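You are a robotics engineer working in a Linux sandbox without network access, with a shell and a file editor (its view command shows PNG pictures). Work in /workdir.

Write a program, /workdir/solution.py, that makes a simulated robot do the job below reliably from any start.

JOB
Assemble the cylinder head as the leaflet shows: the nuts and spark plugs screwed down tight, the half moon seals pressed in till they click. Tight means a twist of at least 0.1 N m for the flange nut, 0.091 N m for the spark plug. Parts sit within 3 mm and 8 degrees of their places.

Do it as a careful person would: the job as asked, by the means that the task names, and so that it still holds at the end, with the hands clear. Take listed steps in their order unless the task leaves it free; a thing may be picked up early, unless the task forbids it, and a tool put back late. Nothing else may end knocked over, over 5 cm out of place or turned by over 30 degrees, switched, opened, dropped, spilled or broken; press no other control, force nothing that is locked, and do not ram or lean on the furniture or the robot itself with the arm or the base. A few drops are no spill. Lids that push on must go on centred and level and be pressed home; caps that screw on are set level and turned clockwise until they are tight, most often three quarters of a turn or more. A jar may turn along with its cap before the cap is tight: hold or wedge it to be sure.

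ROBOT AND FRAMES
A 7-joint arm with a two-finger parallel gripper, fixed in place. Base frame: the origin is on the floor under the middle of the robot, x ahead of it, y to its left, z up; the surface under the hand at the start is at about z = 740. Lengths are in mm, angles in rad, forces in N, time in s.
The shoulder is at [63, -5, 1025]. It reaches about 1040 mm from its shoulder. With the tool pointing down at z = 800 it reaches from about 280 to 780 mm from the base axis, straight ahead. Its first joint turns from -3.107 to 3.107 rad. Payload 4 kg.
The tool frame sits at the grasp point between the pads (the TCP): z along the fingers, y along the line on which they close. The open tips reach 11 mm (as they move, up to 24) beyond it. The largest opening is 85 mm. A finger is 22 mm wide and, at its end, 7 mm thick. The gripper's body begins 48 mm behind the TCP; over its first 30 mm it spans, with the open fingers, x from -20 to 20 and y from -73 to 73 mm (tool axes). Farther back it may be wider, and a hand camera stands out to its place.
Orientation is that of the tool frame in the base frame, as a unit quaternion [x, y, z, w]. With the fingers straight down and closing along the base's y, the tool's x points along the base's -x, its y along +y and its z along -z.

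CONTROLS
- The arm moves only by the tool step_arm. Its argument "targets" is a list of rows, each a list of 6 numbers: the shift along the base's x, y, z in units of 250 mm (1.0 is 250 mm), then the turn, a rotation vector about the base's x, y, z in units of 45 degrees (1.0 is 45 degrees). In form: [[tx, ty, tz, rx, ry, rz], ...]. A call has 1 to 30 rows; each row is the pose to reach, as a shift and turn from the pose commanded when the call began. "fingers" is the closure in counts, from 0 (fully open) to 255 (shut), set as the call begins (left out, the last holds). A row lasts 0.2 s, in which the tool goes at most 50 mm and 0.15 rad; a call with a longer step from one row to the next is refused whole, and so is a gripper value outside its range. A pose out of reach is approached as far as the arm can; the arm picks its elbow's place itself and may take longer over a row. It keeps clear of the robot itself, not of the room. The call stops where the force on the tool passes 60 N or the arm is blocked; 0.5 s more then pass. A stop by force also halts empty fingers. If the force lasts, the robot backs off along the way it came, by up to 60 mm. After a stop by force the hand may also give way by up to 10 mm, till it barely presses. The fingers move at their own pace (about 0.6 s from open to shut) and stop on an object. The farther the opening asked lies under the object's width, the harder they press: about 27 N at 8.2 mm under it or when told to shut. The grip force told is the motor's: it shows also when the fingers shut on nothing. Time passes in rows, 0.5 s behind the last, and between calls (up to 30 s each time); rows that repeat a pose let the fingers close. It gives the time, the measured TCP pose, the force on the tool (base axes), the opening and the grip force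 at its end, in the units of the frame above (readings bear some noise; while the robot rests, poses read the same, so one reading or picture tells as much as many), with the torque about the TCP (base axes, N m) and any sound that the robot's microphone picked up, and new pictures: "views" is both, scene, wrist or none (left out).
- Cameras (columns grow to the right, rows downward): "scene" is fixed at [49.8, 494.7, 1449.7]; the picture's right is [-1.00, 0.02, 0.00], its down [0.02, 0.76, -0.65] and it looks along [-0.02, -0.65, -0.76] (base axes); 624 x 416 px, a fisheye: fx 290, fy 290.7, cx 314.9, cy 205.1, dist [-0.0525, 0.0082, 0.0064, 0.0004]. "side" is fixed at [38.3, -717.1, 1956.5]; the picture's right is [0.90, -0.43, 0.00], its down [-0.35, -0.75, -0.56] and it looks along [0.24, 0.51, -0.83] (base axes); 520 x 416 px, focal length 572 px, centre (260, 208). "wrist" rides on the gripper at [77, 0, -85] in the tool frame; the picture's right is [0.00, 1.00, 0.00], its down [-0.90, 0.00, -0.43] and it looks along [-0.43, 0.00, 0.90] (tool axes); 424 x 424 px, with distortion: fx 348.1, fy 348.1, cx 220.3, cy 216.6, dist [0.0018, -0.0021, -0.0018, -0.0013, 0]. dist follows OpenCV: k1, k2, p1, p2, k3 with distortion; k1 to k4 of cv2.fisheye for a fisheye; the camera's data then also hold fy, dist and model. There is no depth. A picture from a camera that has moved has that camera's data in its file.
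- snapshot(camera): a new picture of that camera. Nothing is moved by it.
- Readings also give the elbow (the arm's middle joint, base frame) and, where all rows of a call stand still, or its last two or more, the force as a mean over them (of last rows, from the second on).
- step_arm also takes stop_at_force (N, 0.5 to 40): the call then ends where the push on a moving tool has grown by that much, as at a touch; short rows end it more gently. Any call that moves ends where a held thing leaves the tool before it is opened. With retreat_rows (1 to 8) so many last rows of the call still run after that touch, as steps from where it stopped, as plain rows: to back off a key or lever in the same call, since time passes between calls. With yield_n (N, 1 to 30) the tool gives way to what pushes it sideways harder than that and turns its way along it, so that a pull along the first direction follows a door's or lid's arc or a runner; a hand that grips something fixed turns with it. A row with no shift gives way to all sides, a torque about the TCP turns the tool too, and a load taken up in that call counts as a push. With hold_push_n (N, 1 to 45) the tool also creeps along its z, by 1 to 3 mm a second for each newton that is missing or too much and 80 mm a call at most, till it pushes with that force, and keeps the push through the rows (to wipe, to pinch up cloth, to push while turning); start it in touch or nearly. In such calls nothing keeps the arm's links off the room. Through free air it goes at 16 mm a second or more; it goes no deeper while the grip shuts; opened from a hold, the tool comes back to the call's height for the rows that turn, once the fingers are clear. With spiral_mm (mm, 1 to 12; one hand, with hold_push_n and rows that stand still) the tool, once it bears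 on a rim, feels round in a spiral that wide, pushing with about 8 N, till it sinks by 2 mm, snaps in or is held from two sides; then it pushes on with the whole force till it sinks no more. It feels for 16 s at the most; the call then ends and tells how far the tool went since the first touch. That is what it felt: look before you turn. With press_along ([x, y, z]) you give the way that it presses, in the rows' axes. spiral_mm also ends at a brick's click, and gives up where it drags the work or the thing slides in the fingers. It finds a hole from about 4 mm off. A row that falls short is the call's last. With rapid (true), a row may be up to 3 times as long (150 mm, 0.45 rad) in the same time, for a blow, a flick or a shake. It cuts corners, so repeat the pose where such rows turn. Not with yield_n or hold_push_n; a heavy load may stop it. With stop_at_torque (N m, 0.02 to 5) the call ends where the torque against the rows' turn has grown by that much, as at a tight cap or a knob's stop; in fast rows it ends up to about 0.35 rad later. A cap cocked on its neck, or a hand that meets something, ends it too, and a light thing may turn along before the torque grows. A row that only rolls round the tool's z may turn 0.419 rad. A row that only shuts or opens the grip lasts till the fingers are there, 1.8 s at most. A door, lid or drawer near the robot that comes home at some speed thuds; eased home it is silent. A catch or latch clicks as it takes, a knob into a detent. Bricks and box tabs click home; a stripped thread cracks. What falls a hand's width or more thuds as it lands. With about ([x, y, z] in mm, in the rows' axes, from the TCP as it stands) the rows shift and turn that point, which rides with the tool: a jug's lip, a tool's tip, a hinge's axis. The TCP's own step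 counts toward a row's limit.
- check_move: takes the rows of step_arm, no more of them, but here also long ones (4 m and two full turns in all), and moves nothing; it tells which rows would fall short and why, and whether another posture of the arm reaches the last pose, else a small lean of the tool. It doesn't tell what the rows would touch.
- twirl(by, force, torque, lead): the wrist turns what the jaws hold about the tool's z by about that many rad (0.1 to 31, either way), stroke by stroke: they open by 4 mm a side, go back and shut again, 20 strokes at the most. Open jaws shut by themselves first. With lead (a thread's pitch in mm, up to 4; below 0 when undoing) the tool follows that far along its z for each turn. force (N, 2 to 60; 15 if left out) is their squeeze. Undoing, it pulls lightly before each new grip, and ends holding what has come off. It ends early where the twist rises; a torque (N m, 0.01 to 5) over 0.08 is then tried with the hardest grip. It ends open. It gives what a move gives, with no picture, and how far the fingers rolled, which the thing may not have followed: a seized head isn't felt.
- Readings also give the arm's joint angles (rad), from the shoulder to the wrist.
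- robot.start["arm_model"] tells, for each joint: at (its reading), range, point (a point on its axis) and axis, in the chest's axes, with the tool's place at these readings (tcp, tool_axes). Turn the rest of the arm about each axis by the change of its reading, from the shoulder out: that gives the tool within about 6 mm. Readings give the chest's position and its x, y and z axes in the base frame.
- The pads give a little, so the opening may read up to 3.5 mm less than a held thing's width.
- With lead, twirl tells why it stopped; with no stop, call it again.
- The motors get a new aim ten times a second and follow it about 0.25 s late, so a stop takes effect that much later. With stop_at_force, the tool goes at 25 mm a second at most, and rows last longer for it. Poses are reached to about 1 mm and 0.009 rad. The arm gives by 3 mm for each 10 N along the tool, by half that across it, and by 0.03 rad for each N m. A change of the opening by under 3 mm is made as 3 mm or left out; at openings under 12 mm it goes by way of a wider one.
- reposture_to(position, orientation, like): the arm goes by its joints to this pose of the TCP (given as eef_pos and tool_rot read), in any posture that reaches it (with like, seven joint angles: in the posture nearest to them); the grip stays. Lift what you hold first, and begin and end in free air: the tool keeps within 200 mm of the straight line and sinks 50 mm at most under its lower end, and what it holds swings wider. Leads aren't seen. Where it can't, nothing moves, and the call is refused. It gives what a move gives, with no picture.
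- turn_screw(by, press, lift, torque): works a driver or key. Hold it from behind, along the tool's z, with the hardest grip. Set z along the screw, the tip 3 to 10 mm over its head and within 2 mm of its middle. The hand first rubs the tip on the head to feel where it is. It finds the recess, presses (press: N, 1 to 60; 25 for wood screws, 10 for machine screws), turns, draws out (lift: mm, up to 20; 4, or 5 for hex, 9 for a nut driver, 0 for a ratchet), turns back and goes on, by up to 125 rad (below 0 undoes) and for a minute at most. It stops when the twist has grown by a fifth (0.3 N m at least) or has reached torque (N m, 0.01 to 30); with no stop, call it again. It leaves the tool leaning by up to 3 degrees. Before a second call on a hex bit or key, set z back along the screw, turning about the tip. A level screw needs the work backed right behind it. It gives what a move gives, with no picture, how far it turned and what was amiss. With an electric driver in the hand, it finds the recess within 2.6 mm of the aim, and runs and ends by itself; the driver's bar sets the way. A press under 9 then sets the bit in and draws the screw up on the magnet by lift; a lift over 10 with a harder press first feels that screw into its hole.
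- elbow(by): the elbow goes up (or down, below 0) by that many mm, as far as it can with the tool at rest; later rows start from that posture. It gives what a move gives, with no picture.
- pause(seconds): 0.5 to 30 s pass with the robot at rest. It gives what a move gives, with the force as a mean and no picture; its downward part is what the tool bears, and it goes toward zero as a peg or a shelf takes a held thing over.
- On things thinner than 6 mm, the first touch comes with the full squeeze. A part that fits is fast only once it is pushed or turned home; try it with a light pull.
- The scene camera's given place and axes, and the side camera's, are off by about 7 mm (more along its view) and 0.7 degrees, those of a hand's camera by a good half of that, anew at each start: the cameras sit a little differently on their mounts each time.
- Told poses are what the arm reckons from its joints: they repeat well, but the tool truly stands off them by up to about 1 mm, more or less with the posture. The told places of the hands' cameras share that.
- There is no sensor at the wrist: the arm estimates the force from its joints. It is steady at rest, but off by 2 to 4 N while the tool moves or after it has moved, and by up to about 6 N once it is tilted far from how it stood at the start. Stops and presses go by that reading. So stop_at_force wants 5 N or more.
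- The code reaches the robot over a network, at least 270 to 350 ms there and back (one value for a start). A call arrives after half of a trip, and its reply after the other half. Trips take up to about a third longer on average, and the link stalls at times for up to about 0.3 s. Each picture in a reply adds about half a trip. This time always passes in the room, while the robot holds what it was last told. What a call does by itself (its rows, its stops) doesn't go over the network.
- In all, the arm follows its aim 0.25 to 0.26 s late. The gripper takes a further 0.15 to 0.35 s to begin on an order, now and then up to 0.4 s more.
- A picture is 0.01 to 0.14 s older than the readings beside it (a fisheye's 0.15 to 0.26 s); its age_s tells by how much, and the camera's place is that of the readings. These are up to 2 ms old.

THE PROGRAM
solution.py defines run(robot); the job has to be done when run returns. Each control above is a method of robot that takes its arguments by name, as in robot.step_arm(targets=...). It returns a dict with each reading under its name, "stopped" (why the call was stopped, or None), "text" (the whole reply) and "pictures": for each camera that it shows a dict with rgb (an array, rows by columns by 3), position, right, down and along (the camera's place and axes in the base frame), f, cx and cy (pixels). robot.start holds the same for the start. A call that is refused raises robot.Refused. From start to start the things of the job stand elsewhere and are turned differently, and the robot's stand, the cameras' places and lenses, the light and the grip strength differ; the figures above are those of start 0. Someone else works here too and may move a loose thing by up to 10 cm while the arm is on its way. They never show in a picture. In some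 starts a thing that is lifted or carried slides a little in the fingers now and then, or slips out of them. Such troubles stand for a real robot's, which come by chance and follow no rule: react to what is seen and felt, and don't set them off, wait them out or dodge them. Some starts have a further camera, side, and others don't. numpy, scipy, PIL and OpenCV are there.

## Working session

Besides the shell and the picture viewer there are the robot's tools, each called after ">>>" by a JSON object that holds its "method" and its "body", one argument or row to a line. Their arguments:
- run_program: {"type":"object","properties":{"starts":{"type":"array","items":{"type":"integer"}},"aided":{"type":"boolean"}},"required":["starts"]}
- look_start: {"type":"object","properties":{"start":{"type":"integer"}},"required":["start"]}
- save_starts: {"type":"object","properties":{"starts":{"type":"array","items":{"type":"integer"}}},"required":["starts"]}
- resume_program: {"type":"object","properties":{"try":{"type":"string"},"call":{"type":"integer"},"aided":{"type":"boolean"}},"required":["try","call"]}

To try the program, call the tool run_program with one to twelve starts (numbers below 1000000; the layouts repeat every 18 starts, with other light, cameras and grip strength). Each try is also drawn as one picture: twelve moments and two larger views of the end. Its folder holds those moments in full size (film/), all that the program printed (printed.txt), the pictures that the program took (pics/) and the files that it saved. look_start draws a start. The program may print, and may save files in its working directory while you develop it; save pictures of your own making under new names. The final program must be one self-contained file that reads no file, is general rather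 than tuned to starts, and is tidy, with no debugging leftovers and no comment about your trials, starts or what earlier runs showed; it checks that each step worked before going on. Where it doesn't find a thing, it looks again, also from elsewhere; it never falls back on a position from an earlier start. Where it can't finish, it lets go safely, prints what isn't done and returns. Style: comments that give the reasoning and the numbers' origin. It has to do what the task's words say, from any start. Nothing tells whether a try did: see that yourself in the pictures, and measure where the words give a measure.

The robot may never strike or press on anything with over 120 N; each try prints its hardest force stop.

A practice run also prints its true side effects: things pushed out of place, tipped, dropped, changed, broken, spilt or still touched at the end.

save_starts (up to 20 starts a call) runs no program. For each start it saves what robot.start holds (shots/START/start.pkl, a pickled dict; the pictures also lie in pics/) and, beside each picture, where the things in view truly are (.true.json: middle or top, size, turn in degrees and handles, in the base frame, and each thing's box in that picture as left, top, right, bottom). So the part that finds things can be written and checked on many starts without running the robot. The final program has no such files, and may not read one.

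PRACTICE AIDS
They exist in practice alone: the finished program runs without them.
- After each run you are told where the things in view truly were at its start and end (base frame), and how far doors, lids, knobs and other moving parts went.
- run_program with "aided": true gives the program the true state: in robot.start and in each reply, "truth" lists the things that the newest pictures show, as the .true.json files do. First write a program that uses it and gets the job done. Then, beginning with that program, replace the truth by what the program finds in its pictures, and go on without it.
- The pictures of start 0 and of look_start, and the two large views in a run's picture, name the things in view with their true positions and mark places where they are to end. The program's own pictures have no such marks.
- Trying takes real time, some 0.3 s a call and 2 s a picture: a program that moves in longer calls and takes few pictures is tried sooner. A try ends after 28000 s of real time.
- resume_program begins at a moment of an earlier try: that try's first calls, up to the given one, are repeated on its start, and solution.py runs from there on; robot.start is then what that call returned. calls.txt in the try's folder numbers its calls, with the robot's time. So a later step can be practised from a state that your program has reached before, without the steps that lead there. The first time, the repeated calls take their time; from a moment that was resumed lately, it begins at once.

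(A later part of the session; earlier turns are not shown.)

```bash
cd /workdir && cat src/e_scene.py
```

```text
# ---------------------------------------------------------------- the bench

class Thing:
    """A shape at a pose; merit (0 to 1) tells how well the pictures bore it out."""

    def __init__(self, shape, T, merit=1.0):
        self.shape, self.T, self.merit = shape, T, merit

    @property
    def at(self):
        return self.T[:3, 3]

    @property
    def solid(self):
        return self.shape.body, self.T


def solids(things):
    return [thing.solid for thing in things]


def grid(centre, radius, step, heights):
    """Spots within a radius round the centre, at each height."""
    t = np.arange(-(radius // step), radius // step + 1) * step
    return np.array([(centre[0] + x, centre[1] + y, z) for x in t for y in t for z in heights
                     if np.hypot(x, y) <= radius])


def best_views(views, p, count, blockers=()):
    """The nearest views that show the point."""
    seeing = [view for view in views if view.shows(np.array([p]), blockers, 8)[0]]
    return sorted(seeing, key=lambda view: norm(view.T[:3, 3] - p))[:count]


class Plan:
    """The survey's pictures as one map of the bench from above, in cells of 4 mm."""

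    CELL, CORNER, SIZE = 4.0, np.array([-500.0, -1100.0]), (400, 550)

    def __init__(self, views):
        self.views = views
        self.cells = np.moveaxis(np.indices(self.SIZE), 0, -1) * self.CELL + self.CORNER
        wood = cv2.morphologyEx((self.layer("wood", TABLE) > 0.7).astype(np.uint8), cv2.MORPH_OPEN, np.ones((3, 3)))
        _, labels, stats, _ = cv2.connectedComponentsWithStats(wood)
        big = 1 + np.flatnonzero(stats[1:, cv2.CC_STAT_AREA] >= 0.2 * stats[1:, cv2.CC_STAT_AREA].max(initial=0))
        if not len(big):
            raise Trouble("the bench is not in sight")
        self.edges = ConvexHull(self.cells[np.isin(labels, big)]).equations      # a bench top is convex

    def bare(self):
        """The share of bare wood in the 100 mm round each cell."""
        return cv2.blur(np.nan_to_num(self.layer("wood", TABLE)), (25, 25))

    def layer(self, colour, z):
        """The share of the views in which each cell, taken at height z, has the colour (nan where none shows it)."""
        total, count = np.zeros(self.SIZE), np.zeros(self.SIZE)
        for view in self.views:
            uv = view.project(np.dstack([self.cells, np.full(self.SIZE, z)])).astype(np.float32)
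            free = cv2.remap(1 - grow(view.silhouette([(view.fingers, view.tool)]), 8), uv, None, cv2.INTER_NEAREST)
            total += free * cv2.remap(view.colours[colour], uv, None, cv2.INTER_LINEAR)
            count += free
        return total / np.where(count, count, np.nan)

    def inside(self, P):
        """How far each point lies within the bench's edge."""
        return -(P[..., :2] @ self.edges[:, :2].T + self.edges[:, 2]).max(-1)

    @functools.lru_cache(maxsize=32)
    def inside_picture(self, view):
        """The same for the ground at each pixel of a picture."""
        pixels = np.moveaxis(np.indices(view.rgb.shape[:2])[::-1, ::4, ::4], 0, -1) + 1.5
        return cv2.resize(self.inside(view.ground(pixels, TABLE)).astype(np.float32), tuple(view.size))

    def rectangles(self, length, width, z, count, taken=()):
        """The poses of the grey patches on the bench, taken at height z, that are most like such a rectangle."""
        grey = np.nan_to_num(self.layer("grey", z) - 0.5) * (self.inside(self.cells) > 0)
        for body, T in taken:
            spots = apply(inv(T), np.dstack([self.cells, np.full(self.SIZE, TABLE + 10)]).reshape(-1, 3))
            grey[body.gap(spots).reshape(self.SIZE) < 10] = -0.5
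        yaws = np.arange(36) * np.pi / 36
        n = int((np.hypot(length, width) / 2 + 30) / self.CELL)
        x, y = (np.indices((2 * n + 1,) * 2) - n) * self.CELL
        scores = []
        for yaw in yaws:
            out = np.maximum(abs(x * np.cos(yaw) + y * np.sin(yaw)) - length / 2,
                             abs(y * np.cos(yaw) - x * np.sin(yaw)) - width / 2)
            core, halo = out < 0, (out > 5) & (out < 30)
            scores.append(cv2.filter2D(grey, -1, core / core.sum() - 0.5 * halo / halo.sum(),
                                       borderType=cv2.BORDER_CONSTANT))
        best, turn_of = np.max(scores, 0), np.argmax(scores, 0)
        for _ in range(count):
            cell = np.unravel_index(best.argmax(), self.SIZE)
            yield pose((*self.cells[cell], TABLE), rot(Z * yaws[turn_of[cell]]))
            best[norm(self.cells - self.cells[cell], axis=2) < 70] = -1


def locate(shape, views, guesses, radius, swing, slack, spread=STANDING, blockers=()):
    """The best fit of a big thing near any of the guessed poses, within a radius and a swing either way."""
    fits = []
    for T in guesses:
        near = [view for view in views if view.shows(apply(T, shape.sharp[::5, :3]), blockers).mean() > 0.15]
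        if near:
            step = 2 * slack / shape.body.radius
            turns = [rot(Z * yaw) @ T[:3, :3] for yaw in np.arange(-(swing // step), swing // step + 1) * step]
            spots = grid(T[:3, 3], radius, 1.5 * slack, [apply(T, shape.body.points)[:, 2].min()])
            _, T = max(search(shape, near, turns, spots, slack, blockers), key=lambda found: found[0])
            fits.append(Fit(shape, T, near, spread, (8, 6, 4, 3, 2, 2), blockers))
    return max(fits, key=lambda fit: fit.match * min(fit.seen, 100), default=None)


HALF_TURN = turn(Z * np.pi)


def find_head(plan):
    """The head's pose, or None. From above it is a grey patch whose middle lies 23.5 mm off the camshaft."""
    guesses = [T @ side @ pose(Y * 23.5) for T in plan.rectangles(316, 150, TABLE + 70, 3)
               for side in (np.eye(4), HALF_TURN)]
    fit = locate(HEAD, plan.views, guesses, 30, 0.15, 4)
    return fit.T if fit and fit.match > 0.45 else None


SMALL = {"grey": (TAPPET, CAP, PLUG, SEAL), "brass": (NUT,)}    # the parts that a blob of each colour may be
FILL = {TAPPET: 0.5, CAP: 0.5, PLUG: 0.3, SEAL: 0.8, NUT: 0.6}  # metal mirrors the wood, except where it faces up
BOARDS = (PLUG_BOARD, CAM_BOARD)
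SURE = 0.28                     # the least merit (edges found x colour matched) at which a part counts as seen


def in_the_way(blockers, views, centre, radius):
    """Those blockers that hide anything near the centre in one of the views."""
    P = centre + box(*[(-radius, 0, radius)] * 2, (0, radius))
    return [(body, T) for body, T in blockers
            if any(body.hides(apply(inv(T), P), apply(inv(T), view.T[:3, 3])).any() for view in views)]


class Scene:
    """What is known to be on the bench."""

    def __init__(self, plan, head):
        self.plan, self.head = plan, head
        self.furniture, self.loose = [], []
        self.fitted = []            # (shape, pose in the head's frame)

    def assembly(self):
        return [self.head] + [Thing(shape, self.head.T @ T) for shape, T in self.fitted]

    def things(self, but=()):
        return [thing for thing in self.assembly() + self.furniture + self.loose if thing not in but]

    def find_furniture(self, views):
        """The leaflet, which faces the head, and the camshaft on its board."""
        guesses = [T if (T[:3, 3] - self.head.at) @ T[:3, 1] > 0 else T @ HALF_TURN
                   for T in self.plan.rectangles(420, 190, TABLE + 3, 2, solids(self.things()))]
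        leaflet = locate(LEAFLET, views, [T @ pose(Y * -95) for T in guesses], 70, 0.2, 4,
                         blockers=solids(self.things()))
        if leaflet and leaflet.match > 0.4:
            self.furniture.append(Thing(LEAFLET, leaflet.T, leaflet.match))
        shaft = self.find_camshaft(views)
        if shaft:
            self.find_board(CAM_BOARD, views, shaft.at, shaft.T[:3, 0], np.zeros(3))

    def find_camshaft(self, views):
        plan = self.plan if views is self.plan.views else Plan(views)
        guesses = [shifted(T, Z * 41) for T in plan.rectangles(240, 22, TABLE + 43, 3, solids(self.things()))]
        fit = locate(CAMSHAFT, views, guesses, 20, 0.1, 2, LEVEL, solids(self.things()))
        if fit and fit.match > 0.4:
            self.loose.append(Thing(CAMSHAFT, fit.T, fit.match))
            return self.loose[-1]

    def find_board(self, shape, views, at, along, offset):
        """A board, from the parts in its holders: their middle is at offset on it, and they lie along its x."""
        T = pose((*at[:2], TABLE), rot(Z * np.arctan2(along[1], along[0])))
        fit = locate(shape, views, [T @ side @ pose(-offset) for side in (np.eye(4), HALF_TURN)], 6, 0.04, 1.5,
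                     blockers=solids(self.things()))
        if fit:
            self.furniture.append(Thing(shape, fit.T, fit.match))

    def find_plug_board(self, views):
        """The plugs stand 70 mm apart in their block."""
        plugs = [thing for thing in self.loose if thing.shape is PLUG and thing.T[2, 2] > 0.9]
        for a, b in itertools.combinations(plugs, 2):
            if abs(norm(a.at - b.at) - 70) < 10:
                return self.find_board(PLUG_BOARD, views, (a.at + b.at) / 2, a.at - b.at, Y * -110)

    def supports(self, at, radius):
        """The heights on which a part within a radius of this point may lie: the bench, or a board (9 mm)."""
        depths = []
        for board in self.furniture:
            if board.shape in BOARDS:
                slab, p = board.shape.body.pieces[0][:, :2], apply(inv(board.T), at)[:2]
                depths.append(min(*(p - slab.min(0)), *(slab.max(0) - p)))
        depth = max(depths, default=-np.inf)
        return [TABLE] * int(depth < radius) + [TABLE + 9] * int(depth > -radius or len(depths) < 2)

    def open_ground(self, view, but=()):
        """The pixels that neither the fingers nor a known thing cover."""
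        known = [thing for thing in self.things(but) if thing.shape not in BOARDS]
        return (grow(view.silhouette(solids(known)), 4) | grow(view.silhouette([(view.fingers, view.tool)]), 6)) == 0

    def blobs(self, view):
        """The patches in a picture that could be a part and that no known thing explains: (size, colour, pixel)."""
        free, inside = self.open_ground(view), self.plan.inside_picture(view)
        square = np.ones((3, 3), np.uint8)
        # The floor is grey too, so grey only counts well within the bench's edge.
        masks = {colour: cv2.morphologyEx(cv2.morphologyEx(
            ((view.colours[colour] > 0.5) & free & (inside > margin)).astype(np.uint8),
            cv2.MORPH_CLOSE, square), cv2.MORPH_OPEN, square) for colour, margin in (("grey", 9), ("brass", -15))}
        # What joins on to something long or red, or runs out of the picture, is not one of the parts.
        red = view.colours["red"] & free
        _, groups, spans, _ = cv2.connectedComponentsWithStats(grow(masks["grey"] | masks["brass"] | red, 2))
        for colour, mask in masks.items():
            _, labels, stats, centres = cv2.connectedComponentsWithStats(mask)
            for i in range(1, len(stats)):
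                at = view.ground(centres[i], TABLE + 15)
                scale, area, group = view.scale(at), stats[i, cv2.CC_STAT_AREA], groups[labels == i][0]
                corner, span = spans[group, :2], spans[group, 2:4]
                if (area > 30 * scale ** 2 and span.max() < 170 * scale and red[groups == group].sum() < 25 * scale ** 2
                        and corner.min() > 0 and (corner + span < view.size).all() and norm(at - self.head.at) < 750):
                    yield area, colour, centres[i]

    def judge(self, shape, T, views, spread, blockers, ground, reach=(4, 3, 2, 2)):
        """A part fitted from the pose T. Its merit is the share of its edges that were found, cut down where
        its silhouette lacks its colour or where that colour goes on beyond it (over each view's open ground)."""
        fit = Fit(shape, T, views, spread, reach, blockers)
        area = inside = around = 1e-6
        for view, free in zip(views, ground):
            mask = view.silhouette([(shape.body, fit.T)])
            halo = (grow(mask, 5 * view.scale(fit.T[:3, 3])) > grow(mask, 1)) & (self.plan.inside_picture(view) > 5)
            colour = view.colours[shape.colour] * free
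            area, inside, around = area + (mask * free).sum(), inside + (colour * mask).sum(), around + colour[halo].sum()
        return Thing(shape, fit.T, fit.match * min(1, fit.seen / 30)
                     * min(1, inside / area / FILL[shape]) * inside / (inside + around))

    def identify(self, shape, views, source, uv):
        """The best fit of a part of that shape to the blob at uv in the source view."""
        at = source.ground(uv, TABLE + 15)
        everything = solids(self.things())
        views = [source] + best_views([view for view in views if view is not source], at, 2, everything[:1])
        blockers = in_the_way(everything, views, at, shape.body.radius)
        slack = 0.3 + shape.body.radius / 20
        found = []
        for tilt, period in shape.rests:
            heights = shape.body.points @ tilt[2]
            # The blob is mostly the part's top. It lies on the bench or on a board.
            spots = np.vstack([grid(source.ground(uv, z + 0.75 * np.ptp(heights)), 0.5 * shape.body.radius,
                                    1.5 * slack, [z]) for z in self.supports(at, shape.body.radius)])
            turns = [rot(Z * yaw) @ tilt for yaw in np.arange(0, period - 0.01, 2.4 * slack / shape.body.radius)]
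            found += sorted(search(shape, views, turns, spots, slack, blockers), key=lambda f: -f[0])[:2]
        found = sorted(found, key=lambda f: -f[0])[:6]
        ground = [self.open_ground(view) for view in views]
        return max((self.judge(shape, T, views, LYING, blockers, ground) for _, T in found),
                   key=lambda thing: thing.merit)

    def scan(self, views):
        """Adds the parts that these pictures show and that are not known yet."""
        new, tried = [], []
        for _, colour, uv, view in sorted(((*blob, view) for view in views for blob in self.blobs(view)),
                                          key=lambda blob: -blob[0]):
            at = view.ground(uv, TABLE + 15)
            if grow(view.silhouette(solids(new)), 3)[int(uv[1]), int(uv[0])] or sum(norm(at - p) < 12 for p in tried) > 1:
                continue
            tried.append(at)
            best = max((self.identify(shape, views, view, uv) for shape in SMALL[colour]), key=lambda t: t.merit)
            if best.merit > SURE and all(norm(best.at - thing.at) > 11 for thing in self.loose):
                self.loose.append(best)
                new.append(best)
        return new

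    def review(self, views, part):
        """Brings the bench up to date from close pictures of a part. Returns what lies in its place, if anything."""
        self.loose.remove(part)
        for thing in self.furniture + self.loose:
            blockers = in_the_way(solids(self.things([thing]) + [part]), views, thing.at, thing.shape.body.radius)
            if thing.shape in BOARDS:
                thing.T = Fit(thing.shape, thing.T, views, [1.5, 1.5, 0.1, 1e-4, 1e-4, 0.01], blockers=blockers).T
            elif thing.shape in FILL and all(view.shows(apply(thing.T, thing.shape.body.points), blockers).mean() > 0.7
                                             for view in views):
                ground = [self.open_ground(view, [thing]) for view in views]
                seen = self.judge(thing.shape, thing.T, views, LYING, blockers, ground, (8, 5, 3, 2, 2))
                if seen.merit > SURE:
                    thing.T, thing.merit = seen.T, seen.merit
                elif seen.merit < 0.08:
                    self.loose.remove(thing)
        found = self.recognise(views, part)
        if found:
            self.loose.append(found)
        self.scan(views)
        return found

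    def recognise(self, views, part):
        """The part that close pictures show where this one was thought to be, or None."""
        blockers = in_the_way(solids(self.things()), views, part.at, part.shape.body.radius)
        if part.shape is CAMSHAFT:
            fit = locate(CAMSHAFT, views, [part.T], 10, 0.1, 2, [30, 30, 30, 0.02, 0.1, 0.5], blockers)
            return Thing(CAMSHAFT, fit.T, fit.match) if fit and fit.match > 0.4 else None
        ground = [self.open_ground(view) for view in views]
        top = views[0].project(part.at + Z * (part.at[2] - part.shape.body.lowest(part.T)) / 2)
        options = [self.identify(shape, views, views[0], top) for shape in SMALL.get(part.shape.colour, SMALL["grey"])]
        best = max(options + [self.judge(part.shape, part.T, views, LYING, blockers, ground, (8, 5, 3, 2, 2))],
                   key=lambda thing: thing.merit)
        # Within the fit's own doubt about its tilt, a part that is nearly upright stands level. A seal may rock.
        if angle(best.T[:3, 2], Z) < rad(3 if best.shape is SEAL else 7):
            level = self.judge(best.shape, pose(best.at, align(best.T[:3, 2], Z) @ best.T[:3, :3]), views, LEVEL,
                               blockers, ground)
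            best = level if level.merit > 0.9 * best.merit else best
        return best if best.merit > SURE else None

    def likeliest(self, shape):
        """The most credible part of a shape. The parts were laid out round the head and the boards, so what
        lies over 150 mm from all of them is more likely a bit of something else."""
        homes = [self.head] + [thing for thing in self.furniture if thing.shape in BOARDS]

        def credit(thing):
            away = min(home.shape.body.gap(apply(inv(home.T), [thing.at]))[0] for home in homes)
            return thing.merit - max(0, away - 150) / 200

        return max((thing for thing in self.loose if thing.shape is shape), key=credit, default=None)
```

```bash
cd /workdir && cat src/f_plan.py
```

```text
# ---------------------------------------------------------------- planning

FAR = 40.0                      # gaps wider than this don't matter
HOVER = 45.0                    # the hand comes in along its fingers from this far back
SNUG = 1.2                      # the least room for a finger: the arm is true to about 1 mm

# jaws: the ways to pinch the part, each an axis, the width along it and a point between the pads; the first is
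#       the one for fitting, with the finger tips at the height tips
# turns: how many turns about its z leave the part the same
# entry: how far above its seat the part first meets the head
Handling = collections.namedtuple("Handling", "jaws tips turns entry")
HANDLING = {
    TAPPET: Handling([(Y, 28, Z * 0)], 3, 24, 12),
    CAMSHAFT: Handling([(X, 6, Z * 20)], 12, 2, 28),
    CAP: Handling([(Y, 68, Z * 0), (X, 18, Z * 2), (Z, 18, Y * 21)], -6, 2, STUD_TOP - RIM),
    NUT: Handling([(Y, 13, Z * 1)], -2, 6, 8.5),
    SEAL: Handling([(X, 15, Z * 1), (Y, 34.8, Z * 8.2), (Z, 17.4, Z * 0)], -2, 2, 18),
    PLUG: Handling([(Y, 10.6, Z * 10)], -2, 12, 12.8),
}
HOLDERS = {board: Body(board.body.pieces[1:]) for board in BOARDS}

# T is the tool's pose for the grip, g the part's pose in the tool frame once it is held; the jaws stand at
# opening before and after; cost ranks the grips.
Grip = collections.namedtuple("Grip", "T g width opening cost")


def variants(shape):
    n = HANDLING[shape].turns
    return [turn(Z * 2 * np.pi * k / n) for k in range(n)]


def tool_at(tips, y, z, width):
    return pose(tips - z * tip_reach(width), np.column_stack([np.cross(y, z), y, z]))


def grips_at(part, T, width, cost, wider=0):
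    """The grip with 5 mm of play on each side, and with 3 for tight places; none if the arm can't get there."""
    cost += strain(T)
    wider = 3 if part.shape is NUT else wider        # for its flange
    return [Grip(T, inv(T) @ part.T, width, width + wider + play, cost + extra)
            for play, extra in ((10, 0), (6, 0.8)) if cost < np.inf]


def fitting_grips(part):
    """The grips along the part's own axis. The camshaft's gear can be taken anywhere round its rim."""
    handling = HANDLING[part.shape]
    axis, width, _ = handling.jaws[0]
    upright = tool_at(Z * handling.tips, axis, -Z, width)
    leans = rad(range(-45, 46, 15)) if part.shape is CAMSHAFT else [0]
    return [grip for S in variants(part.shape) for lean in leans
            for grip in grips_at(part, part.T @ S @ turn(axis * lean) @ upright, width, 3 * abs(lean))]


def leaning_grips(part, askew=0.0):
    """Grips on a part as it lies, with the hand leaning about the jaws' axis. A leaning pad reaches down only
    with one corner, so the part is also tried off the pad's middle. With askew the hand is turned by that
    much about the vertical, and the jaws turn the part after it as they shut."""
    shape, grips = part.shape, []
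    floor = shape.body.lowest(part.T) + 2.7         # over a nut's flange
    for (axis, width, point), S in itertools.product(HANDLING[shape].jaws, variants(shape)[::1 + (shape is TAPPET)]):
        p = apply(part.T @ S, point)
        turned = Thing(shape, pose(p) @ turn(Z * askew) @ pose(-p) @ part.T)
        y = (turned.T @ S)[:3, :3] @ axis
        if abs(y[2]) > (0.55 if HANDLING[shape].turns < 12 else 0.27):
            continue
        sides = SIDES if axis is Z else [1]         # the variants reverse the other axes
        for side, lean, shift in itertools.product(sides, rad(range(-56, 57, 8)), (-7, -4, 0, 4, 7)):
            z = rot(y * lean) @ unit(y * y[2] - Z)
            x = np.cross(y, z)
            corner = p[2] + shift * x[2] - 11 * abs(x[2]) - (width / 2 + 10) * abs(y[2])
            deepest = min(7, (corner - floor) / -z[2])
            for depth in np.arange(deepest, 0.5, -3.5):
                cost = 4 / (min(depth, 11 - abs(shift)) + 1) + lean ** 2 + 2 * abs(y[2]) + (axis is Z)
                grips += grips_at(turned, tool_at(p + shift * x + depth * z, side * y, z, width), width, cost,
                                  22 * abs(askew))
    return grips


def clearance(things, T, width, held=None):
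    """The least gap between the hand at T and the bench or the things. held is a Thing in the tool frame."""
    riders = [(fingers(min(85, round(width))), T, 0), (PALM, T, 4)]      # the palm's model is coarse
    if held:
        riders.append((held.shape.body, T @ held.T, 0))
    centres = np.array([thing.at for thing in things]).reshape(-1, 3)
    radii = np.array([thing.shape.body.radius for thing in things])
    least = FAR
    for body, A, spare in riders:
        least, back = min(least, body.lowest(A) - TABLE - spare), inv(A)
        for i in np.flatnonzero(body.gap(apply(back, centres)) - radii - spare < least):
            other, B = things[i].shape.body, back @ things[i].T
            gap = other.gap(apply(inv(B), body.points)).min()
            if gap < FAR + 20:
                least = min(least, gap - spare, body.gap(apply(B, other.points)).min() - spare)
    return least


def cheapest(options, surcharge):
    """The (cost, option) that is cheapest with its surcharge, which is slow to work out and never below 0."""
    best = np.inf, None
    for cost, option in sorted(options, key=lambda o: o[0]):
        if cost >= best[0]:
            break
        best = min(best, (cost + surcharge(option), option), key=lambda o: o[0])
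    return best


def looking(mount, target, distance, yaw, pitch):
    """The tool pose that has the target in the middle of the hand camera's picture."""
    R = heading(yaw, pitch)
    return pose(target - R @ (mount.T[:3, 3] + distance * mount.T[:3, 2]), R)


def azimuth(p):
    return np.arctan2(p[1] - SHOULDER[1], p[0] - SHOULDER[0])


class Planner:
    """Chooses views, grips and ways that the arm can reach and that touch nothing known."""

    def __init__(self, scene, mount):
        self.scene, self.mount = scene, mount

    def route(self, arm, T, width, held):
        """Up, across and down, as low as is clear. Nothing overhangs, so only the way across is checked. Longer
        ways pass over the head's height wherever it is, since someone may have moved it."""
        things = self.scene.things()
        hanging = max(25, apply(held.T, held.shape.body.points)[:, 2].max()) if held else 25
        heights = [TABLE + STUD_TOP + hanging + extra for extra in (25, 60, 110, 170, 240)]
        if norm(T[:3, 3] - arm.T[:3, 3]) < 120:
            heights[:0] = [0, max(T[2, 3], arm.T[2, 3]) + 20]
        for over in heights:
            legs = arm.legs(T, over, 30 if held else 44)
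            margin = min(18, clearance(things, T, width, held) - 1) if over == 0 else 18
            if all(clearance(things, P, width, held) > margin for P in legs[1]):
                # The arm cuts a corner unless the pose there is repeated.
                return [P for leg in legs for P in leg + leg[-1:]]
        raise Trouble("there is no free way")

    def vantages(self, target, distance, width, held=None, but=(), turn_by=0.0):
        """Two tool poses from which the camera sees the target, with 40 degrees between the lines of sight if it can."""
        things = self.scene.things()
        blockers = solids(self.scene.things(but))
        P = target + box(*[(-8, 8)] * 2, [6])
        options = []
        for more, yaw, pitch in itertools.product((0, 50, 110), turn_by + rad(range(0, 360, 30)),
                                                  rad([12, 0, -15, -35, -50])):
            T = looking(self.mount, target, distance + more, yaw, pitch)
            if strain(T) < np.inf:
                options.append((strain(T) + more / 60 + 0.5 * abs(pitch), T))

        def hindrance(T):
            eye = (T @ self.mount.T)[:3, 3]
            if clearance(things, T, width, held) < 20:
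                return np.inf
            return 5 * np.any([body.hides(apply(inv(B), P), apply(inv(B), eye), 1) for body, B in blockers], 0).mean()

        _, first = cheapest(options, hindrance)
        if first is None:
            raise Trouble("there is nowhere to look from")
        sight = first[:3, :3] @ self.mount.T[:3, 2]
        _, second = cheapest([(cost + 6 * max(0, 0.7 - angle(T[:3, :3] @ self.mount.T[:3, 2], sight)), T)
                              for cost, T in options], hindrance)
        return [first, second]

    def effort(self, T, grip, but=()):
        """The cost of working the jaws at T and of the way there along the fingers; inf if that won't go."""
        things = self.scene.things(but)
        cost = max(strain(T), strain(backed(T, HOVER)), strain(shifted(T, Z * 25)))
        if cost == np.inf or any(clearance(things, T, width) < SNUG for width in (grip.opening, grip.width)):
            return np.inf
        room = min(clearance(things, backed(T, d), grip.opening) for d in (3.5, 15, 30, HOVER))
        return cost + 0.4 * max(0, 6 - room) if room > SNUG else np.inf

    def placing(self, shape, seat, grip):
        """The cost of the best way to set a part on its seat with this grip, and the seat turned that way."""
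        def tool(turned):
            return self.scene.head.T @ turned @ inv(grip.g)

        return cheapest([(0, seat @ S) for S in variants(shape)], lambda turned: self.effort(tool(turned), grip))

    def direct(self, part, seat, usable):
        """The grip with which a part can go straight to its seat, or None. A nut has to be truly in line with the
        hand, which is sure only if it stood level. A plug stands in its hole, so it can be gripped anew there."""
        tilt = angle(part.T[:3, 2], Z)
        if part.shape is NUT and tilt > 0.05:
            return None
        grips = leaning_grips(part) if part.shape is PLUG and tilt > 0.6 else fitting_grips(part)

        def surcharge(grip):
            cost = self.effort(grip.T, grip, [part])
            # Grips along the part's axis are all alike at the seat.
            return cost + self.placing(part.shape, seat, grip)[0] if cost < np.inf and grip.g[2, 2] > -0.99 else cost

        return cheapest([(grip.cost, grip) for grip in grips if usable(grip)], surcharge)[1]

    def restaging(self, part, usable):
        """The grip for bringing a part to a better place, and more upright if it isn't; None if there is none."""
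        for turns in ([0], rad([-20, -10, 10, 20])):
            grips = [grip for askew in turns for grip in leaning_grips(part, askew) if usable(grip)]
            _, grip = cheapest([(grip.cost + self.laying(part.shape, grip)[0], grip) for grip in grips],
                               lambda grip: self.effort(grip.T, grip, [part]))
            if grip:
                return grip
        return None

    @staticmethod
    def laying(shape, grip):
        """The best lean for letting go of a part over a flat top: its cost, the lean and the TCP's height over the top."""
        leans = rad(np.arange(-60.0, 41, 2))
        ups = -np.column_stack([np.sin(leans), 0 * leans, np.cos(leans)])       # the vertical, in tool axes
        height = np.max([spare - (points @ ups.T).min(0) for points, spare in (
            (apply(grip.g, shape.body.points), 0), (fingers(round(grip.width)).points, 2.5), (PALM.points, 8))], 0)
        tilt = np.arccos(np.clip(ups @ grip.g[:3, 2], -1, 1))
        costs = 5 * tilt + 0.15 * (height + ups @ grip.g[:3, 3]) + leans ** 2
        i = costs.argmin()
        return costs[i], leans[i], height[i]

    def free_spots(self):
        """Flat, bare places in easy reach, well away from the bench's edge and from all things: (cost, point)."""
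        scene, plan = self.scene, self.scene.plan
        cells, bare = plan.cells[::6, ::6].reshape(-1, 2), plan.bare[::6, ::6].ravel()
        P = np.c_[cells, np.full(len(cells), TABLE + 12)]
        room = np.min([HOLDERS.get(thing.shape, thing.shape.body).gap(apply(inv(thing.T), P))
                       for thing in scene.things()], 0)
        r, inside, away = norm(cells - SHOULDER[:2], axis=1), plan.inside(cells), norm(P - scene.head.at, axis=1)
        costs = (np.maximum(0, abs(r - 470) - 70) / 60 + np.maximum(0, 110 - inside) / 40
                 + np.maximum(0, 70 - room) / 15 + 2 * (1 - bare) + (away / 300) ** 2)
        spots = []
        for i in np.flatnonzero((room > 35) & (inside > 50) & (bare > 0.55) & (r > 300) & (r < 640) & (away < 520)):
            heights = scene.supports(P[i], 38)
            if len(heights) == 1:
                spots.append((costs[i], np.array([*cells[i], heights[0]])))
        return sorted(spots, key=lambda spot: spot[0])[:25]

    def putting_down(self, shape, grip):
        """The tool pose in which to let go of a held part. If it won't come to stand upright, it is turned so that
        the hand can right it next by leaning sideways, where the arm has most play."""
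        _, lean, height = self.laying(shape, grip)
        options = []
        for (cost, spot), yaw in itertools.product(self.free_spots(), rad(range(0, 360, 30))):
            R = heading(yaw + azimuth(spot), lean)
            T = pose(spot + Z * height - (R @ grip.g[:3, 3]) * [1, 1, 0], R)
            askew = abs(R @ grip.g[:3, 2] @ rot(Z * azimuth(spot))[:, 0])
            options.append((cost + strain(T) + 3 * askew * (R[2] @ grip.g[:3, 2] < 0.8), T))
        return cheapest(options, lambda T: self.effort(T, grip))[1]
```

```bash
cd /workdir && cat src/g_job.py src/z_run.py; cat exp/trace.py; cat dev.py; cat lg.sh; cat build.py
```

```text
# ---------------------------------------------------------------- the job

# The leaflet's steps: each part and its seat in the head's frame.
STEPS = ([(TAPPET, pose((*p, FLOOR))) for p in BORES] + [(CAMSHAFT, pose(Z * RIM))]
         + [(CAP, pose((*p, RIM + 9))) for p in TOWERS] + [(NUT, pose((*p, RIM + 23.5))) for p in STUDS]
         + [(SEAL, pose((*p, RIM - 8.7))) for p in NOTCHES] + [(PLUG, pose((*p, BOSS_TOP + 21.5))) for p in BOSSES])
# Half as much again as the task asks, for the doubt in the arm's torque reading; the plug's ceramic slips at 0.2.
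TORQUE = {NUT: 0.15, PLUG: 0.135}
LEAD = 1.25                     # the pitch of both threads
TRIES = 10
STILL = [[0.0] * 6]


class Job:
    def __init__(self, robot):
        self.robot, self.arm = robot, Arm(robot)
        self.mount = Mount(self.arm.T, robot.start["pictures"]["wrist"])
        self.scene = self.planner = None
        self.held = self.grip = None        # the part in the jaws (in the tool frame) and how it was gripped
        self.as_seen = None                 # where the camera saw that part once it was gripped
        self.failed = []                    # tool poses in which a grip went wrong

    # ------------------------------------------------------------ moving and looking

    def drive(self, path, **options):
        """Follows a path. Only a move that is meant to end at a touch may stop early."""
        done = self.arm.follow(path, **options)
        self.check_hold()
        if not done and "stop_at_force" not in options:
            raise Trouble(f"the arm stopped: {self.arm.reply['stopped'] or 'out of reach'}")
        return done

    def check_hold(self):
        """Empty jaws go on shutting to the width they were asked for."""
        if self.held and self.arm.width < squeeze(self.grip) + 1.5:
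            name, self.held = self.held.shape.name, None
            raise Trouble(f"the {name} is not in the jaws")

    def slide(self, T, step=25.0, **options):
        return self.drive(line_path(self.arm.T, T, step), **options)

    def settle(self, T):
        """Goes to T and corrects once or twice for what the joints fell short."""
        for _ in range(3):
            self.slide(T, rest=1)
            if norm(self.arm.T[:3, 3] - T[:3, 3]) < 0.3:
                break

    def go(self, T, opening=None, **options):
        """Goes to T by a free way, setting the jaws on the way."""
        if opening is not None:
            options["fingers"] = counts(opening)
        self.drive(self.planner.route(self.arm, T, max(self.arm.width, opening or 0), self.held), **options)

    def jaws(self, width, **options):
        self.arm.note(self.robot.step_arm(targets=STILL, fingers=counts(width), **options))

    def picture(self):
        if "wrist" not in (self.arm.reply.get("pictures") or {}):
            self.arm.note(self.robot.step_arm(targets=STILL, views="wrist"))
        return View(self.arm.reply["pictures"]["wrist"], self.arm.T, self.arm.width, self.mount)

    def look(self, target, distance, but=(), turn_by=0.0):
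        """Two pictures of a point from different sides."""
        opening = None if self.held else STROKE
        poses = self.planner.vantages(target, distance, opening or self.arm.width, self.held, but, turn_by)
        views = []
        for T in sorted(poses, key=lambda T: norm(rotvec(inv(self.arm.T) @ T))):
            self.go(T, opening, views="wrist")
            views.append(self.picture())
        return views

    def look_from_above(self, target, distance, yaw, pitch, over=TABLE + 320):
        """A picture from a height that clears all that stands on the bench; the leaflet is 266 mm tall."""
        legs = self.arm.legs(looking(self.mount, target, distance, yaw, pitch), over, 44)
        self.drive([P for leg in legs for P in leg], rest=1, views="wrist", fingers=0)
        return self.picture()

    def sweep(self, azimuths, radius, distance, pitch):
        """Pictures of a ring of the bench round the robot, beginning at the nearer end."""
        if abs(azimuths[0] - self.arm.joints[0]) > abs(azimuths[-1] - self.arm.joints[0]):
            azimuths = azimuths[::-1]
        return [self.look_from_above(np.array([*SHOULDER[:2], TABLE]) + radius * rot(Z * a)[:, 0], distance, a + np.pi, pitch)
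                for a in azimuths]

    def survey(self):
        """Maps the bench: a near ring of pictures, a far ring round the head, and four of the head from different
        sides, which also tell how the camera truly sits on the hand."""
        views = self.sweep(rad([90, 54, 18, -18, -54, -90]), 370, 450, rad(-10))
        self.mount.learn_wood(views)
        head = find_head(Plan(views))
        if head is None:
            views += self.sweep(rad([-70, -42, -14, 14, 42, 70]), 600, 440, rad(-20))
            head = find_head(Plan(views))
        if head is None:
            raise Trouble("the cylinder head is not in sight")
        views += self.sweep(azimuth(head[:3, 3]) + rad([-56, -28, 0, 28, 56]), 670, 440, rad(-24))
        for _ in range(3):
            bearing = azimuth(head[:3, 3])
            left = np.sign(head[:3, 0] @ rot(Z * bearing)[:, 1])
            close = [self.look_from_above(apply(head, (x * left, -20, 85)), 290, bearing + rad(180 + yaw), rad(pitch), 0)
                     for x, yaw, pitch in ((60, 100, 0), (70, 0, -18), (-70, 0, 8), (-60, -100, 0))]
            fit = Fit(HEAD, head, close, STANDING, (10, 7, 5, 3, 2, 2, 2), calibrate=True)
            if fit.match > 0.45:
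                break
            self.mount.T = self.mount.told
            head = self.seek_head(head)
        else:
            raise Trouble("the cylinder head could not be measured")
        self.scene = Scene(Plan(views), Thing(HEAD, fit.T))
        self.planner = Planner(self.scene, self.mount)
        self.scene.find_furniture(views)
        self.scene.scan(views + close)
        self.scene.find_plug_board(views + close)

    def seek_head(self, head):
        """Finds the head again after it has been moved, by up to 100 mm."""
        views = [self.look_from_above(head[:3, 3] + Z * 60, 420, azimuth(head[:3, 3]) + rad(yaw), rad(-10))
                 for yaw in (130, 230)]
        fit = locate(HEAD, views, [head], 130, 0.8, 4)
        if not fit or fit.match < 0.35:
            raise Trouble("the cylinder head is lost")
        return fit.T

    def measure_head(self, seat, blockers=()):
        """Two pictures of a seat. The head's pose is brought up to date from them."""
        scene = self.scene
        for _ in range(2):
            views = self.look(apply(scene.head.T, seat[:3, 3] + Z * 15), 240)
            fits = []
            for view_set in (views, views[:1], views[1:]):
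                hidden = solids(scene.assembly()[1:]) + list(blockers)
                fits.append(Fit(HEAD, fits[0].T if fits else scene.head.T, view_set, STANDING if not fits else [1e-3] * 3 + [1e-5] * 3,
                                (2,) if fits else (10, 6, 4, 2, 2), hidden))
            if min(fit.match for fit in fits) > 0.35:
                scene.head.T = fits[0].T
                return views
            if self.held:
                self.put_down()
            scene.head.T = self.seek_head(scene.head.T)
        raise Trouble("the cylinder head could not be measured")

    # ------------------------------------------------------------ getting a part

    def find(self, shape):
        """A part of this shape, measured from close by, and the pictures of it."""
        scene, searches = self.scene, 0
        for _ in range(12):
            part = scene.likeliest(shape)
            if part is None:
                if searches == 2:
                    break
                self.search_bench(searches)
                searches += 1
                continue
            views = self.look(part.at, 170 + shape.body.radius, [part])
            found = scene.review(views, part)
            if found and found.shape is shape:
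                return found, views
            if not found:
                self.search_near(part.at, shape)
        raise Trouble(f"no {shape.name} is to be found")

    def search_near(self, at, shape):
        """Looks for a part that has been moved or has fallen."""
        views = self.look(np.array([*at[:2], TABLE + 10]), 340, turn_by=rad(15))
        if shape is CAMSHAFT:
            self.scene.find_camshaft(views)
        self.scene.scan(views)

    def search_bench(self, round_number):
        """Looks over the whole bench again, from other places than before."""
        bearing = azimuth(self.scene.head.at) + rad(10 * round_number - 5)
        views = (self.sweep(bearing + rad([-60, -30, 0, 30, 60]), 360, 400, rad(-20 + 15 * round_number))
                 + self.sweep(bearing + rad([-48, -24, 0, 24, 48]), 620, 400, rad(-15 - 20 * round_number)))
        if len(self.scene.fitted) < 5 and not self.scene.likeliest(CAMSHAFT):
            self.scene.find_camshaft(views)
        self.scene.scan(views)

    def fetch(self, shape, seat):
        """Ends with a part in the jaws, held so that it can go on its seat. A part that is out of easy reach,
        hemmed in or lying wrong is first put down elsewhere, upright, in up to three steps."""
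        for _ in range(4):
            part, views = self.find(shape)

            def usable(grip):
                return not any(norm(grip.T[:3, 3] - T[:3, 3]) < 8 and norm(rotvec(inv(T) @ grip.T)) < 0.3
                               for T in self.failed)

            grip = self.planner.direct(part, seat, usable)
            if grip:
                return self.pick(part, grip, views)
            grip = self.planner.restaging(part, usable)
            if not grip:
                part.merit, self.failed = 0, []
                raise Trouble(f"a {shape.name} lies where the hand can't get at it")
            self.pick(part, grip, views)
            self.put_down()
        raise Trouble(f"a {shape.name} won't stand upright")

    def pick(self, part, grip, views):
        shape, T = part.shape, grip.T
        self.go(backed(T, HOVER), grip.opening, views="wrist")
        view, blockers = self.picture(), solids(self.scene.things([part]))
        blockers = in_the_way(blockers, views + [view], part.at, shape.body.radius)
        check = Fit(shape, part.T, [view], [3, 3, 0.3, 0.01, 0.01, 0.1], (6, 4, 2, 2), blockers)
        if check.match < 0.25 or norm(check.T[:3, 3] - part.at) > 2.5:
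            raise Trouble(f"the {shape.name} is no longer where it was")
        self.settle(backed(T, 25))
        self.slide(T, 5, stop_at_force=8)
        if norm(self.arm.T[:3, 3] - T[:3, 3]) > 2.5:
            self.failed.append(T)
            raise Trouble(f"the fingers met something on the way to the {shape.name}")
        self.settle(T)
        self.jaws(squeeze(grip), views="wrist")
        # The pads give by up to 3.5 mm; a nut may be caught by its flange or its corners.
        if not max(grip.width - 4.5, squeeze(grip) + 1.5) < self.arm.width < grip.width + (4.5 if shape is NUT else 2):
            self.failed.append(T)
            self.jaws(grip.opening)
            raise Trouble(f"the jaws did not shut on the {shape.name} as they should")
        # The jaws centre the part and square it up.
        self.held, self.grip = Thing(shape, shifted(grip.g, apply(inv(self.arm.T), T[:3, 3]) * [1, 0, 1])), grip
        self.scene.loose.remove(part)
        self.as_seen = self.in_hand(self.held.T, [np.zeros(6)])
        self.slide(shifted(self.arm.T, Z * 30), 10)

    def in_hand(self, g, slips):
        """Where the camera sees the held part in the tool frame; it is sought at g and after each of the slips."""
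        view = self.picture()
        fits = [Fit(self.held.shape, view.tool @ nudged(np.eye(4), slip) @ g, [view], [2, 0.5, 2, 0.01, 0.1, 0.01],
                    (8, 5, 3, 2, 2), axes=view.tool[:3, :3]) for slip in slips]
        best = max(fits, key=lambda fit: fit.match + 0.08 * (fit is fits[0]))
        return Thing(self.held.shape, inv(view.tool) @ best.T, best.match)

    def put_down(self):
        """Lays the held part on a free spot."""
        T = self.planner.putting_down(self.held.shape, self.grip._replace(g=self.held.T))
        if T is None:
            raise Trouble(f"there is no room to put the {self.held.shape.name} down")
        self.go(shifted(T, Z * 25))
        self.slide(shifted(T, -Z * 0.5), 4, stop_at_force=7)
        part = Thing(self.held.shape, self.arm.T @ self.held.T, 2)
        self.release()
        self.scene.loose.append(part)

    def release(self):
        self.held = None
        self.jaws(self.grip.opening)
        self.slide(backed(self.arm.T, HOVER), 15)

    # ------------------------------------------------------------ fitting a part

    def set_in(self, seat):
        """Carries the held part to its seat and lowers it till it bears."""
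        shape, scene = self.held.shape, self.scene
        entry = HANDLING[shape].entry
        _, seat = self.planner.placing(shape, seat, self.grip)
        if seat is None:
            raise Trouble(f"the hand can't get to the {shape.name}'s place")

        def tool(rise):
            return shifted(scene.head.T @ seat @ inv(self.held.T), Z * rise)

        self.go(tool(entry + 25), views="wrist")
        view = self.picture()
        hidden = solids(scene.assembly()[1:]) + [(shape.body, view.tool @ self.held.T)]
        check = Fit(HEAD, scene.head.T, [view], STANDING, (8, 5, 3, 2), hidden)
        if check.match < 0.3 or norm(apply(check.T, seat[:3, 3]) - apply(scene.head.T, seat[:3, 3])) > 2:
            self.measure_head(seat)
            self.go(tool(entry + 25), views="wrist")
        seen = self.in_hand(self.as_seen.T, [np.r_[x, 0, z, 0, 0, 0] for x, z in ((0, 0), (0, 4), (0, 8), (-4, 0), (4, 0))])
        self.slip = seen.T @ inv(self.as_seen.T)
        self.settle(tool(entry + 4))
        goal = {NUT: entry - 3, PLUG: 3}.get(shape, -2)
        self.slide(tool(goal), 3, stop_at_force=9 if shape is CAMSHAFT else 6)
        if shape in (TAPPET, CAP, PLUG) and self.arm.T[2, 3] > tool(entry - 3)[2, 3]:
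            self.arm.note(self.robot.step_arm(targets=STILL * 3, hold_push_n=10, spiral_mm=3,
                                              press_along=[0, 0, -1]))
            self.check_hold()
        if shape is SEAL:
            self.slide(tool(-2), 2, stop_at_force=15)
        rise = self.arm.T[2, 3] - tool(0)[2, 3]
        if rise > {NUT: entry + 2.5, PLUG: entry - 3, SEAL: 8}.get(shape, 3):
            self.slide(tool(entry + 25), 10)
            raise Trouble(f"the {shape.name} stopped {rise:.0f} mm above its seat")

    def tighten(self, shape, seat):
        """Screws a nut or a plug down till the twist rises. One call turns it by about three turns, and the longer
        thread has seven."""
        self.held = None
        for _ in range(6):
            self.arm.note(self.robot.twirl(by=31, torque=TORQUE[shape], lead=LEAD))
            if self.arm.reply["stopped"]:
                break
        tight = "torque asked" in (self.arm.reply["stopped"] or "")
        self.slide(backed(self.arm.T, HOVER), 15)
        return tight

    def press(self, seat):
        """Presses a seal home with the shut fingers."""
        H = self.scene.head.T
        T = min((tool_at(apply(H @ seat, Z * 8.7), side * H[:3, 0], -Z, 0) for side in SIDES), key=strain)
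        self.go(backed(T, 20), 0)
        self.slide(backed(T, -12), 2, stop_at_force=32)
        self.slide(backed(T, HOVER), 15)
        return True

    def examine(self, shape, seat):
        """The pose (in the head's frame) of the part that is on a seat, or None if there is none."""
        scene = self.scene
        views = self.measure_head(seat, [(shape.body, scene.head.T @ seat)])
        blockers = solids(scene.assembly())
        turns = rad([0, 15, 30, 45]) if shape in TORQUE else [0]
        fit = max((Fit(shape, scene.head.T @ shifted(seat, Z * rise) @ turn(Z * yaw), views, [1, 1, 4, 0.05, 0.05, 0.2],
                       (5, 3, 2, 2), blockers) for rise in (0, 4, 8) for yaw in turns), key=lambda fit: fit.match)
        return inv(scene.head.T) @ fit.T if fit.match > 0.25 else None

    def install(self, shape, seat):
        for _ in range(TRIES):
            try:
                if not self.held:
                    self.fetch(shape, seat)
                self.set_in(seat)
                firm = True
                if shape in TORQUE:
                    firm = self.tighten(shape, seat)
                else:
                    self.release()
                if shape is SEAL:
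                    firm = self.press(seat)
                found = self.examine(shape, seat)
                if firm and found is not None and norm(found[:3, 3] - seat[:3, 3]) < 2.5:
                    self.scene.fitted.append((shape, found))
                    return
                print(f"the {shape.name} is not home")
                self.scene.fitted.append((shape, seat))
                return
            except Trouble as trouble:
                print(trouble)
                self.recover()
        raise Trouble(f"a {shape.name} could not be fitted")

    def recover(self):
        """Draws the hand back, and lays down what it holds so that the next try begins afresh."""
        try:
            self.slide(backed(self.arm.T, 30), 15)
            if self.held:
                self.put_down()
        except Trouble as trouble:
            print(trouble)

    def assemble(self):
        self.survey()
        for shape, seat in STEPS:
            self.install(shape, seat)

    def withdraw(self):
        self.arm.follow(line_path(self.arm.T, shifted(self.arm.T, Z * max(1, TABLE + 300 - self.arm.T[2, 3]))))


def squeeze(grip):
    """The opening to ask for: 8.2 mm under a part's width gives the full force."""
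    return max(0, grip.width - 12)


def run(robot):
    job = Job(robot)
    try:
        job.assemble()
    except (Trouble, robot.Refused) as trouble:
        print(f"Not finished: {trouble}")
    job.withdraw()

# ---- development tracing
import pickle as _pk, builtins as _b, traceback as _tb, time as _time, sys as _sys
np.set_printoptions(precision=2,suppress=True,linewidth=220)
_S=dict(n=0,job=None,clock=0,truth={})
_STD=('clock','eef_pos','tool_rot','ft_force','ft_torque','grip_width','gripper_force','joint angles','elbow',"joints allow a turn about the tool's z of",'chest position','chest axes')
_NAMES={'bucket tappet':TAPPET,'cam bearing cap':CAP,'camshaft':CAMSHAFT,'flange nut':NUT,'half moon seal':SEAL,'spark plug':PLUG,'cylinder head':HEAD}
def _log(*a):
    with open('log.txt','a') as f: _b.print(*a,file=f)
def print(*a):
    _log('!!',*a); _b.print(f"{_S['clock']:.0f}s #{_S['n']}",*a)
def _show(T): return np.r_[T[:3,3],np.degrees(Rotation.from_matrix(T[:3,:3]).as_euler('xyz'))].round(1)
def _true(shape,p):
    L=[t for t in _S.get('last',[]) if _NAMES.get(t['name']) is shape]
    if not L: return ''
    t=min(L,key=lambda t:norm(t['centre']-p)); return f"TRUE d={(np.array(t['centre'])-p).round(1)} yaw {t['yaw']} tilt {t['tilt']}"
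class _Proxy:
    def __init__(s,r): s.r=r; s.start=r.start; s.Refused=r.Refused
    def __getattr__(s,name):
        def call(**k):
            rep=getattr(s.r,name)(**k); _S['n']+=1; _S['clock']=rep['clock']; j=_S['job']
            f=_sys._getframe(1); who=[]
            while f:
                if f.f_code.co_name not in('follow','drive','slide','call','wrapped','run','assemble','install','<listcomp>','_run','<module>') and 'self' in f.f_locals and isinstance(f.f_locals['self'],Job): who.append(f.f_code.co_name)
                f=f.f_back
            extra=[l.split('; the commanded')[0] for l in rep['text'].split('\n') if l.split(':')[0] not in _STD and 'picture' not in l]
            T=pose(rep['eef_pos'],Rotation.from_quat(rep['tool_rot']).as_matrix()); tip=T[:3,3]+tip_reach(rep['grip_width'])*T[:3,2]
            H=j.scene.head.T if j and j.scene else np.eye(4)
            _log(f"#{_S['n']} {rep['clock']:.0f}s {'<'.join(who[:3])} {name if name!='step_arm' else len(k['targets'])}",{a:b for a,b in k.items() if a not in('targets','views')} or '',apply(inv(H),tip).round(1),'F',(rep['ft_force']@H[:3,:3]).round(1),'w',rep['grip_width'],'PIC' if rep.get('pictures') else '',*[e[:230] for e in extra])
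            if rep.get('pictures'):
                _S['last']=rep.get('truth',[])
                _pk.dump(dict(rep,tag='<'.join(who[:3]),n=_S['n'],mount=j.mount.T,wood=j.mount.wood,held=j.held and (j.held.shape.name,j.held.T),things=[(t.shape.name,t.T,t.merit) for t in j.scene.things()] if j.scene else []),open(f"v{_S['n']:04d}.pkl",'wb'))
            return rep
        return call
def _wrap(cls,name,after):
    f=getattr(cls,name)
    def wrapped(self,*a,**k):
        t=_time.process_time(); r=f(self,*a,**k); _log(f'   {name} ({_time.process_time()-t:.1f}s cpu):',*after(self,a,r)); return r
    setattr(cls,name,wrapped)
def _thing(t): return f'{t.shape.name} {_show(t.T)} m{t.merit:.2f} {_true(t.shape,t.at)}' if t else 'None'
_wrap(Job,'survey',lambda s,a,r:[_show(inv(s.mount.told)@s.mount.T)]+['\n      '+_thing(t) for t in s.scene.things()]+[_pk.dump((s.scene.plan.edges,s.scene.plan.bare),open('plan.pkl','wb')) or ''])
_wrap(Scene,'review',lambda s,a,r:['was',_thing(a[1]),'\n       now',_thing(r)])
_wrap(Scene,'scan',lambda s,a,r:[_thing(t) for t in r])
_wrap(Planner,'direct',lambda s,a,r:[r and (_show(r.g),r.opening)])
_wrap(Planner,'restaging',lambda s,a,r:[r and (_show(r.g),r.opening,r.cost,np.array(s.laying(a[0].shape,r)))])
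_wrap(Planner,'putting_down',lambda s,a,r:[r is not None and _show(r)])
_wrap(Job,'in_hand',lambda s,a,r:[_show(pose(r.at-s.held.at,r.T[:3,:3]@s.held.T[:3,:3].T)),f'm{r.merit:.2f}',_true(r.shape,apply(s.arm.T,s.held.at))])
_wrap(Job,'measure_head',lambda s,a,r:[_show(s.scene.head.T),_true(HEAD,apply(s.scene.head.T,[0,-23.5,62.5]))])
_wrap(Job,'examine',lambda s,a,r:[a[0].name,r is not None and _show(inv(a[1])@r),_true(a[0],apply(s.scene.head.T,a[1][:3,3]))])
_Fit=Fit.__init__
def _fit(self,shape,T,views,*a,**k):
    _Fit(self,shape,T,views,*a,**k); who=_sys._getframe(1).f_code.co_name
    if who in _LOUD: _log(f'      fit {who} {shape.name} n{len(views)} d={_show(inv(T)@self.T)} m{self.match:.2f} seen{self.seen}')
_LOUD=('pick','set_in','measure_head','survey','check_head')
Fit.__init__=_fit
_init=Job.__init__
def _jinit(self,robot): _S['job']=self; _init(self,robot)
Job.__init__=_jinit
_run=run
def run(robot):
    try: _run(_Proxy(robot))
    except Exception: print(_tb.format_exc()[-900:])
    print('end')
import pickle,glob,time
from lib import *
from viz import sheet,views as raw
np.set_printoptions(precision=2,suppress=True,linewidth=200)
def runname(s): return f'006_start{s}' if s<9 else f'007_start{s}'
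def toolof(v): return pose(v['eef_pos'],Rotation.from_quat(v['tool_rot']).as_matrix())
def load(run):
    R=[v for v in raw(run) if v.get('pictures')]
    m=Mount(toolof(R[0]),R[0]['pictures']['wrist'])
    return R,[View(v['pictures']['wrist'],toolof(v),v['grip_width'],m) for v in R]
def truths(s):
    out={}
    for f in glob.glob(f'/workdir/shots/{s}/pics/*.true.json'):
        import json; j=json.load(open(f))
        for t in (j if isinstance(j,list) else j['things']): out[(t['name'],tuple(t['centre']))]=t
    return list(out.values())
def headpose(t): return pose([*t['centre'][:2],740],rot(Z*rad(t['yaw'])))@pose([0,23.5,0])
def draw(view,things,z=2,crop=None,at=None,blockers=()):
    im=view.rgb; o=np.zeros(2)
    if crop:
        c=np.clip(view.project(things[0][1][:3,3] if at is None else at).astype(int),crop,424-crop); im=im[c[1]-crop:c[1]+crop,c[0]-crop:c[0]+crop]; o=c-crop
    im=cv2.resize(im,None,fx=z,fy=z,interpolation=cv2.INTER_CUBIC)
    for k,(sh,T) in enumerate(things):
        for u in view.outline(sh,T,blockers)[1]-o: cv2.circle(im,tuple(np.round(((u+.5)*z-.5)*16).astype(int)),13,[(255,0,0),(0,255,0),(0,128,255)][k%3],-1,cv2.LINE_AA,4)
    return im
def show(T): return np.r_[T[:3,3],np.degrees(Rotation.from_matrix(T[:3,:3]).as_euler('xyz'))]
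NAMES={'bucket tappet':TAPPET,'cam bearing cap':CAP,'camshaft':CAMSHAFT,'flange nut':NUT,'half moon seal':SEAL,'spark plug':PLUG}
def survey(s):
    m,H,tr=pickle.load(open('tmp/cal.pkl','rb'))[s]; R,V=load(runname(s)); V[0].mount.T=m
    return V,H,tr
SH={s.name:s for s in (HEAD,LEAFLET,PLUG_BOARD,CAM_BOARD,*NAMES.values())}
def rec(run,n,m=None):
    """a traced picture: (reply, view)"""
    r=pickle.load(open(f'/workdir/runs/{run}/v{n:04d}.pkl','rb'))
    if m is None:
        m=Mount(toolof(r),r['pictures']['wrist']); m.T=r['mount']; m.wood=r['wood']
    return r,View(r['pictures']['wrist'],toolof(r),r['grip_width'],m)
def numbers(run): return sorted(int(f[-8:-4]) for f in glob.glob(f'/workdir/runs/{run}/v[0-9][0-9][0-9][0-9].pkl'))
def things(r): return [Thing(SH[n],T,k) for n,T,k in r['things']]
def trueof(r,shape,p):
    L=[t for t in r.get('truth',[]) if NAMES.get(t['name']) is shape]
    return min(L,key=lambda t:norm(t['centre']-p)) if L else None
#!/bin/bash
# lg.sh run first last : compact log between two call numbers
awk -v a=$2 -v b=$3 '/^#[0-9]+ /{n=substr($1,2)+0} n>=a&&n<=b' /workdir/runs/$1/log.txt | grep -v " settle<" | sed 's/  */ /g; s/stop_at_force/sf/; s/stopped in row [0-9]*: //; s/the force on the tool changed by as much as was asked/TOUCH/; s/ mean force.*\]$//; s/ ([0-9.]*s cpu)//; s/\[ /[/g; s/ \]/]/g; s/<fetch//; s/{.fingers.: 0} //' | grep -v "^ scan: *$" | cut -c1-${4:-190}
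import sys,glob
lib=''.join(open(f).read() for f in sorted(glob.glob('/workdir/src/[a-y]_*.py')))
open('/workdir/lib.py','w').write(lib)
open('/workdir/solution.py','w').write(lib+open('/workdir/src/z_run.py').read()+''.join(open(f).read() for f in sys.argv[1:]))
```

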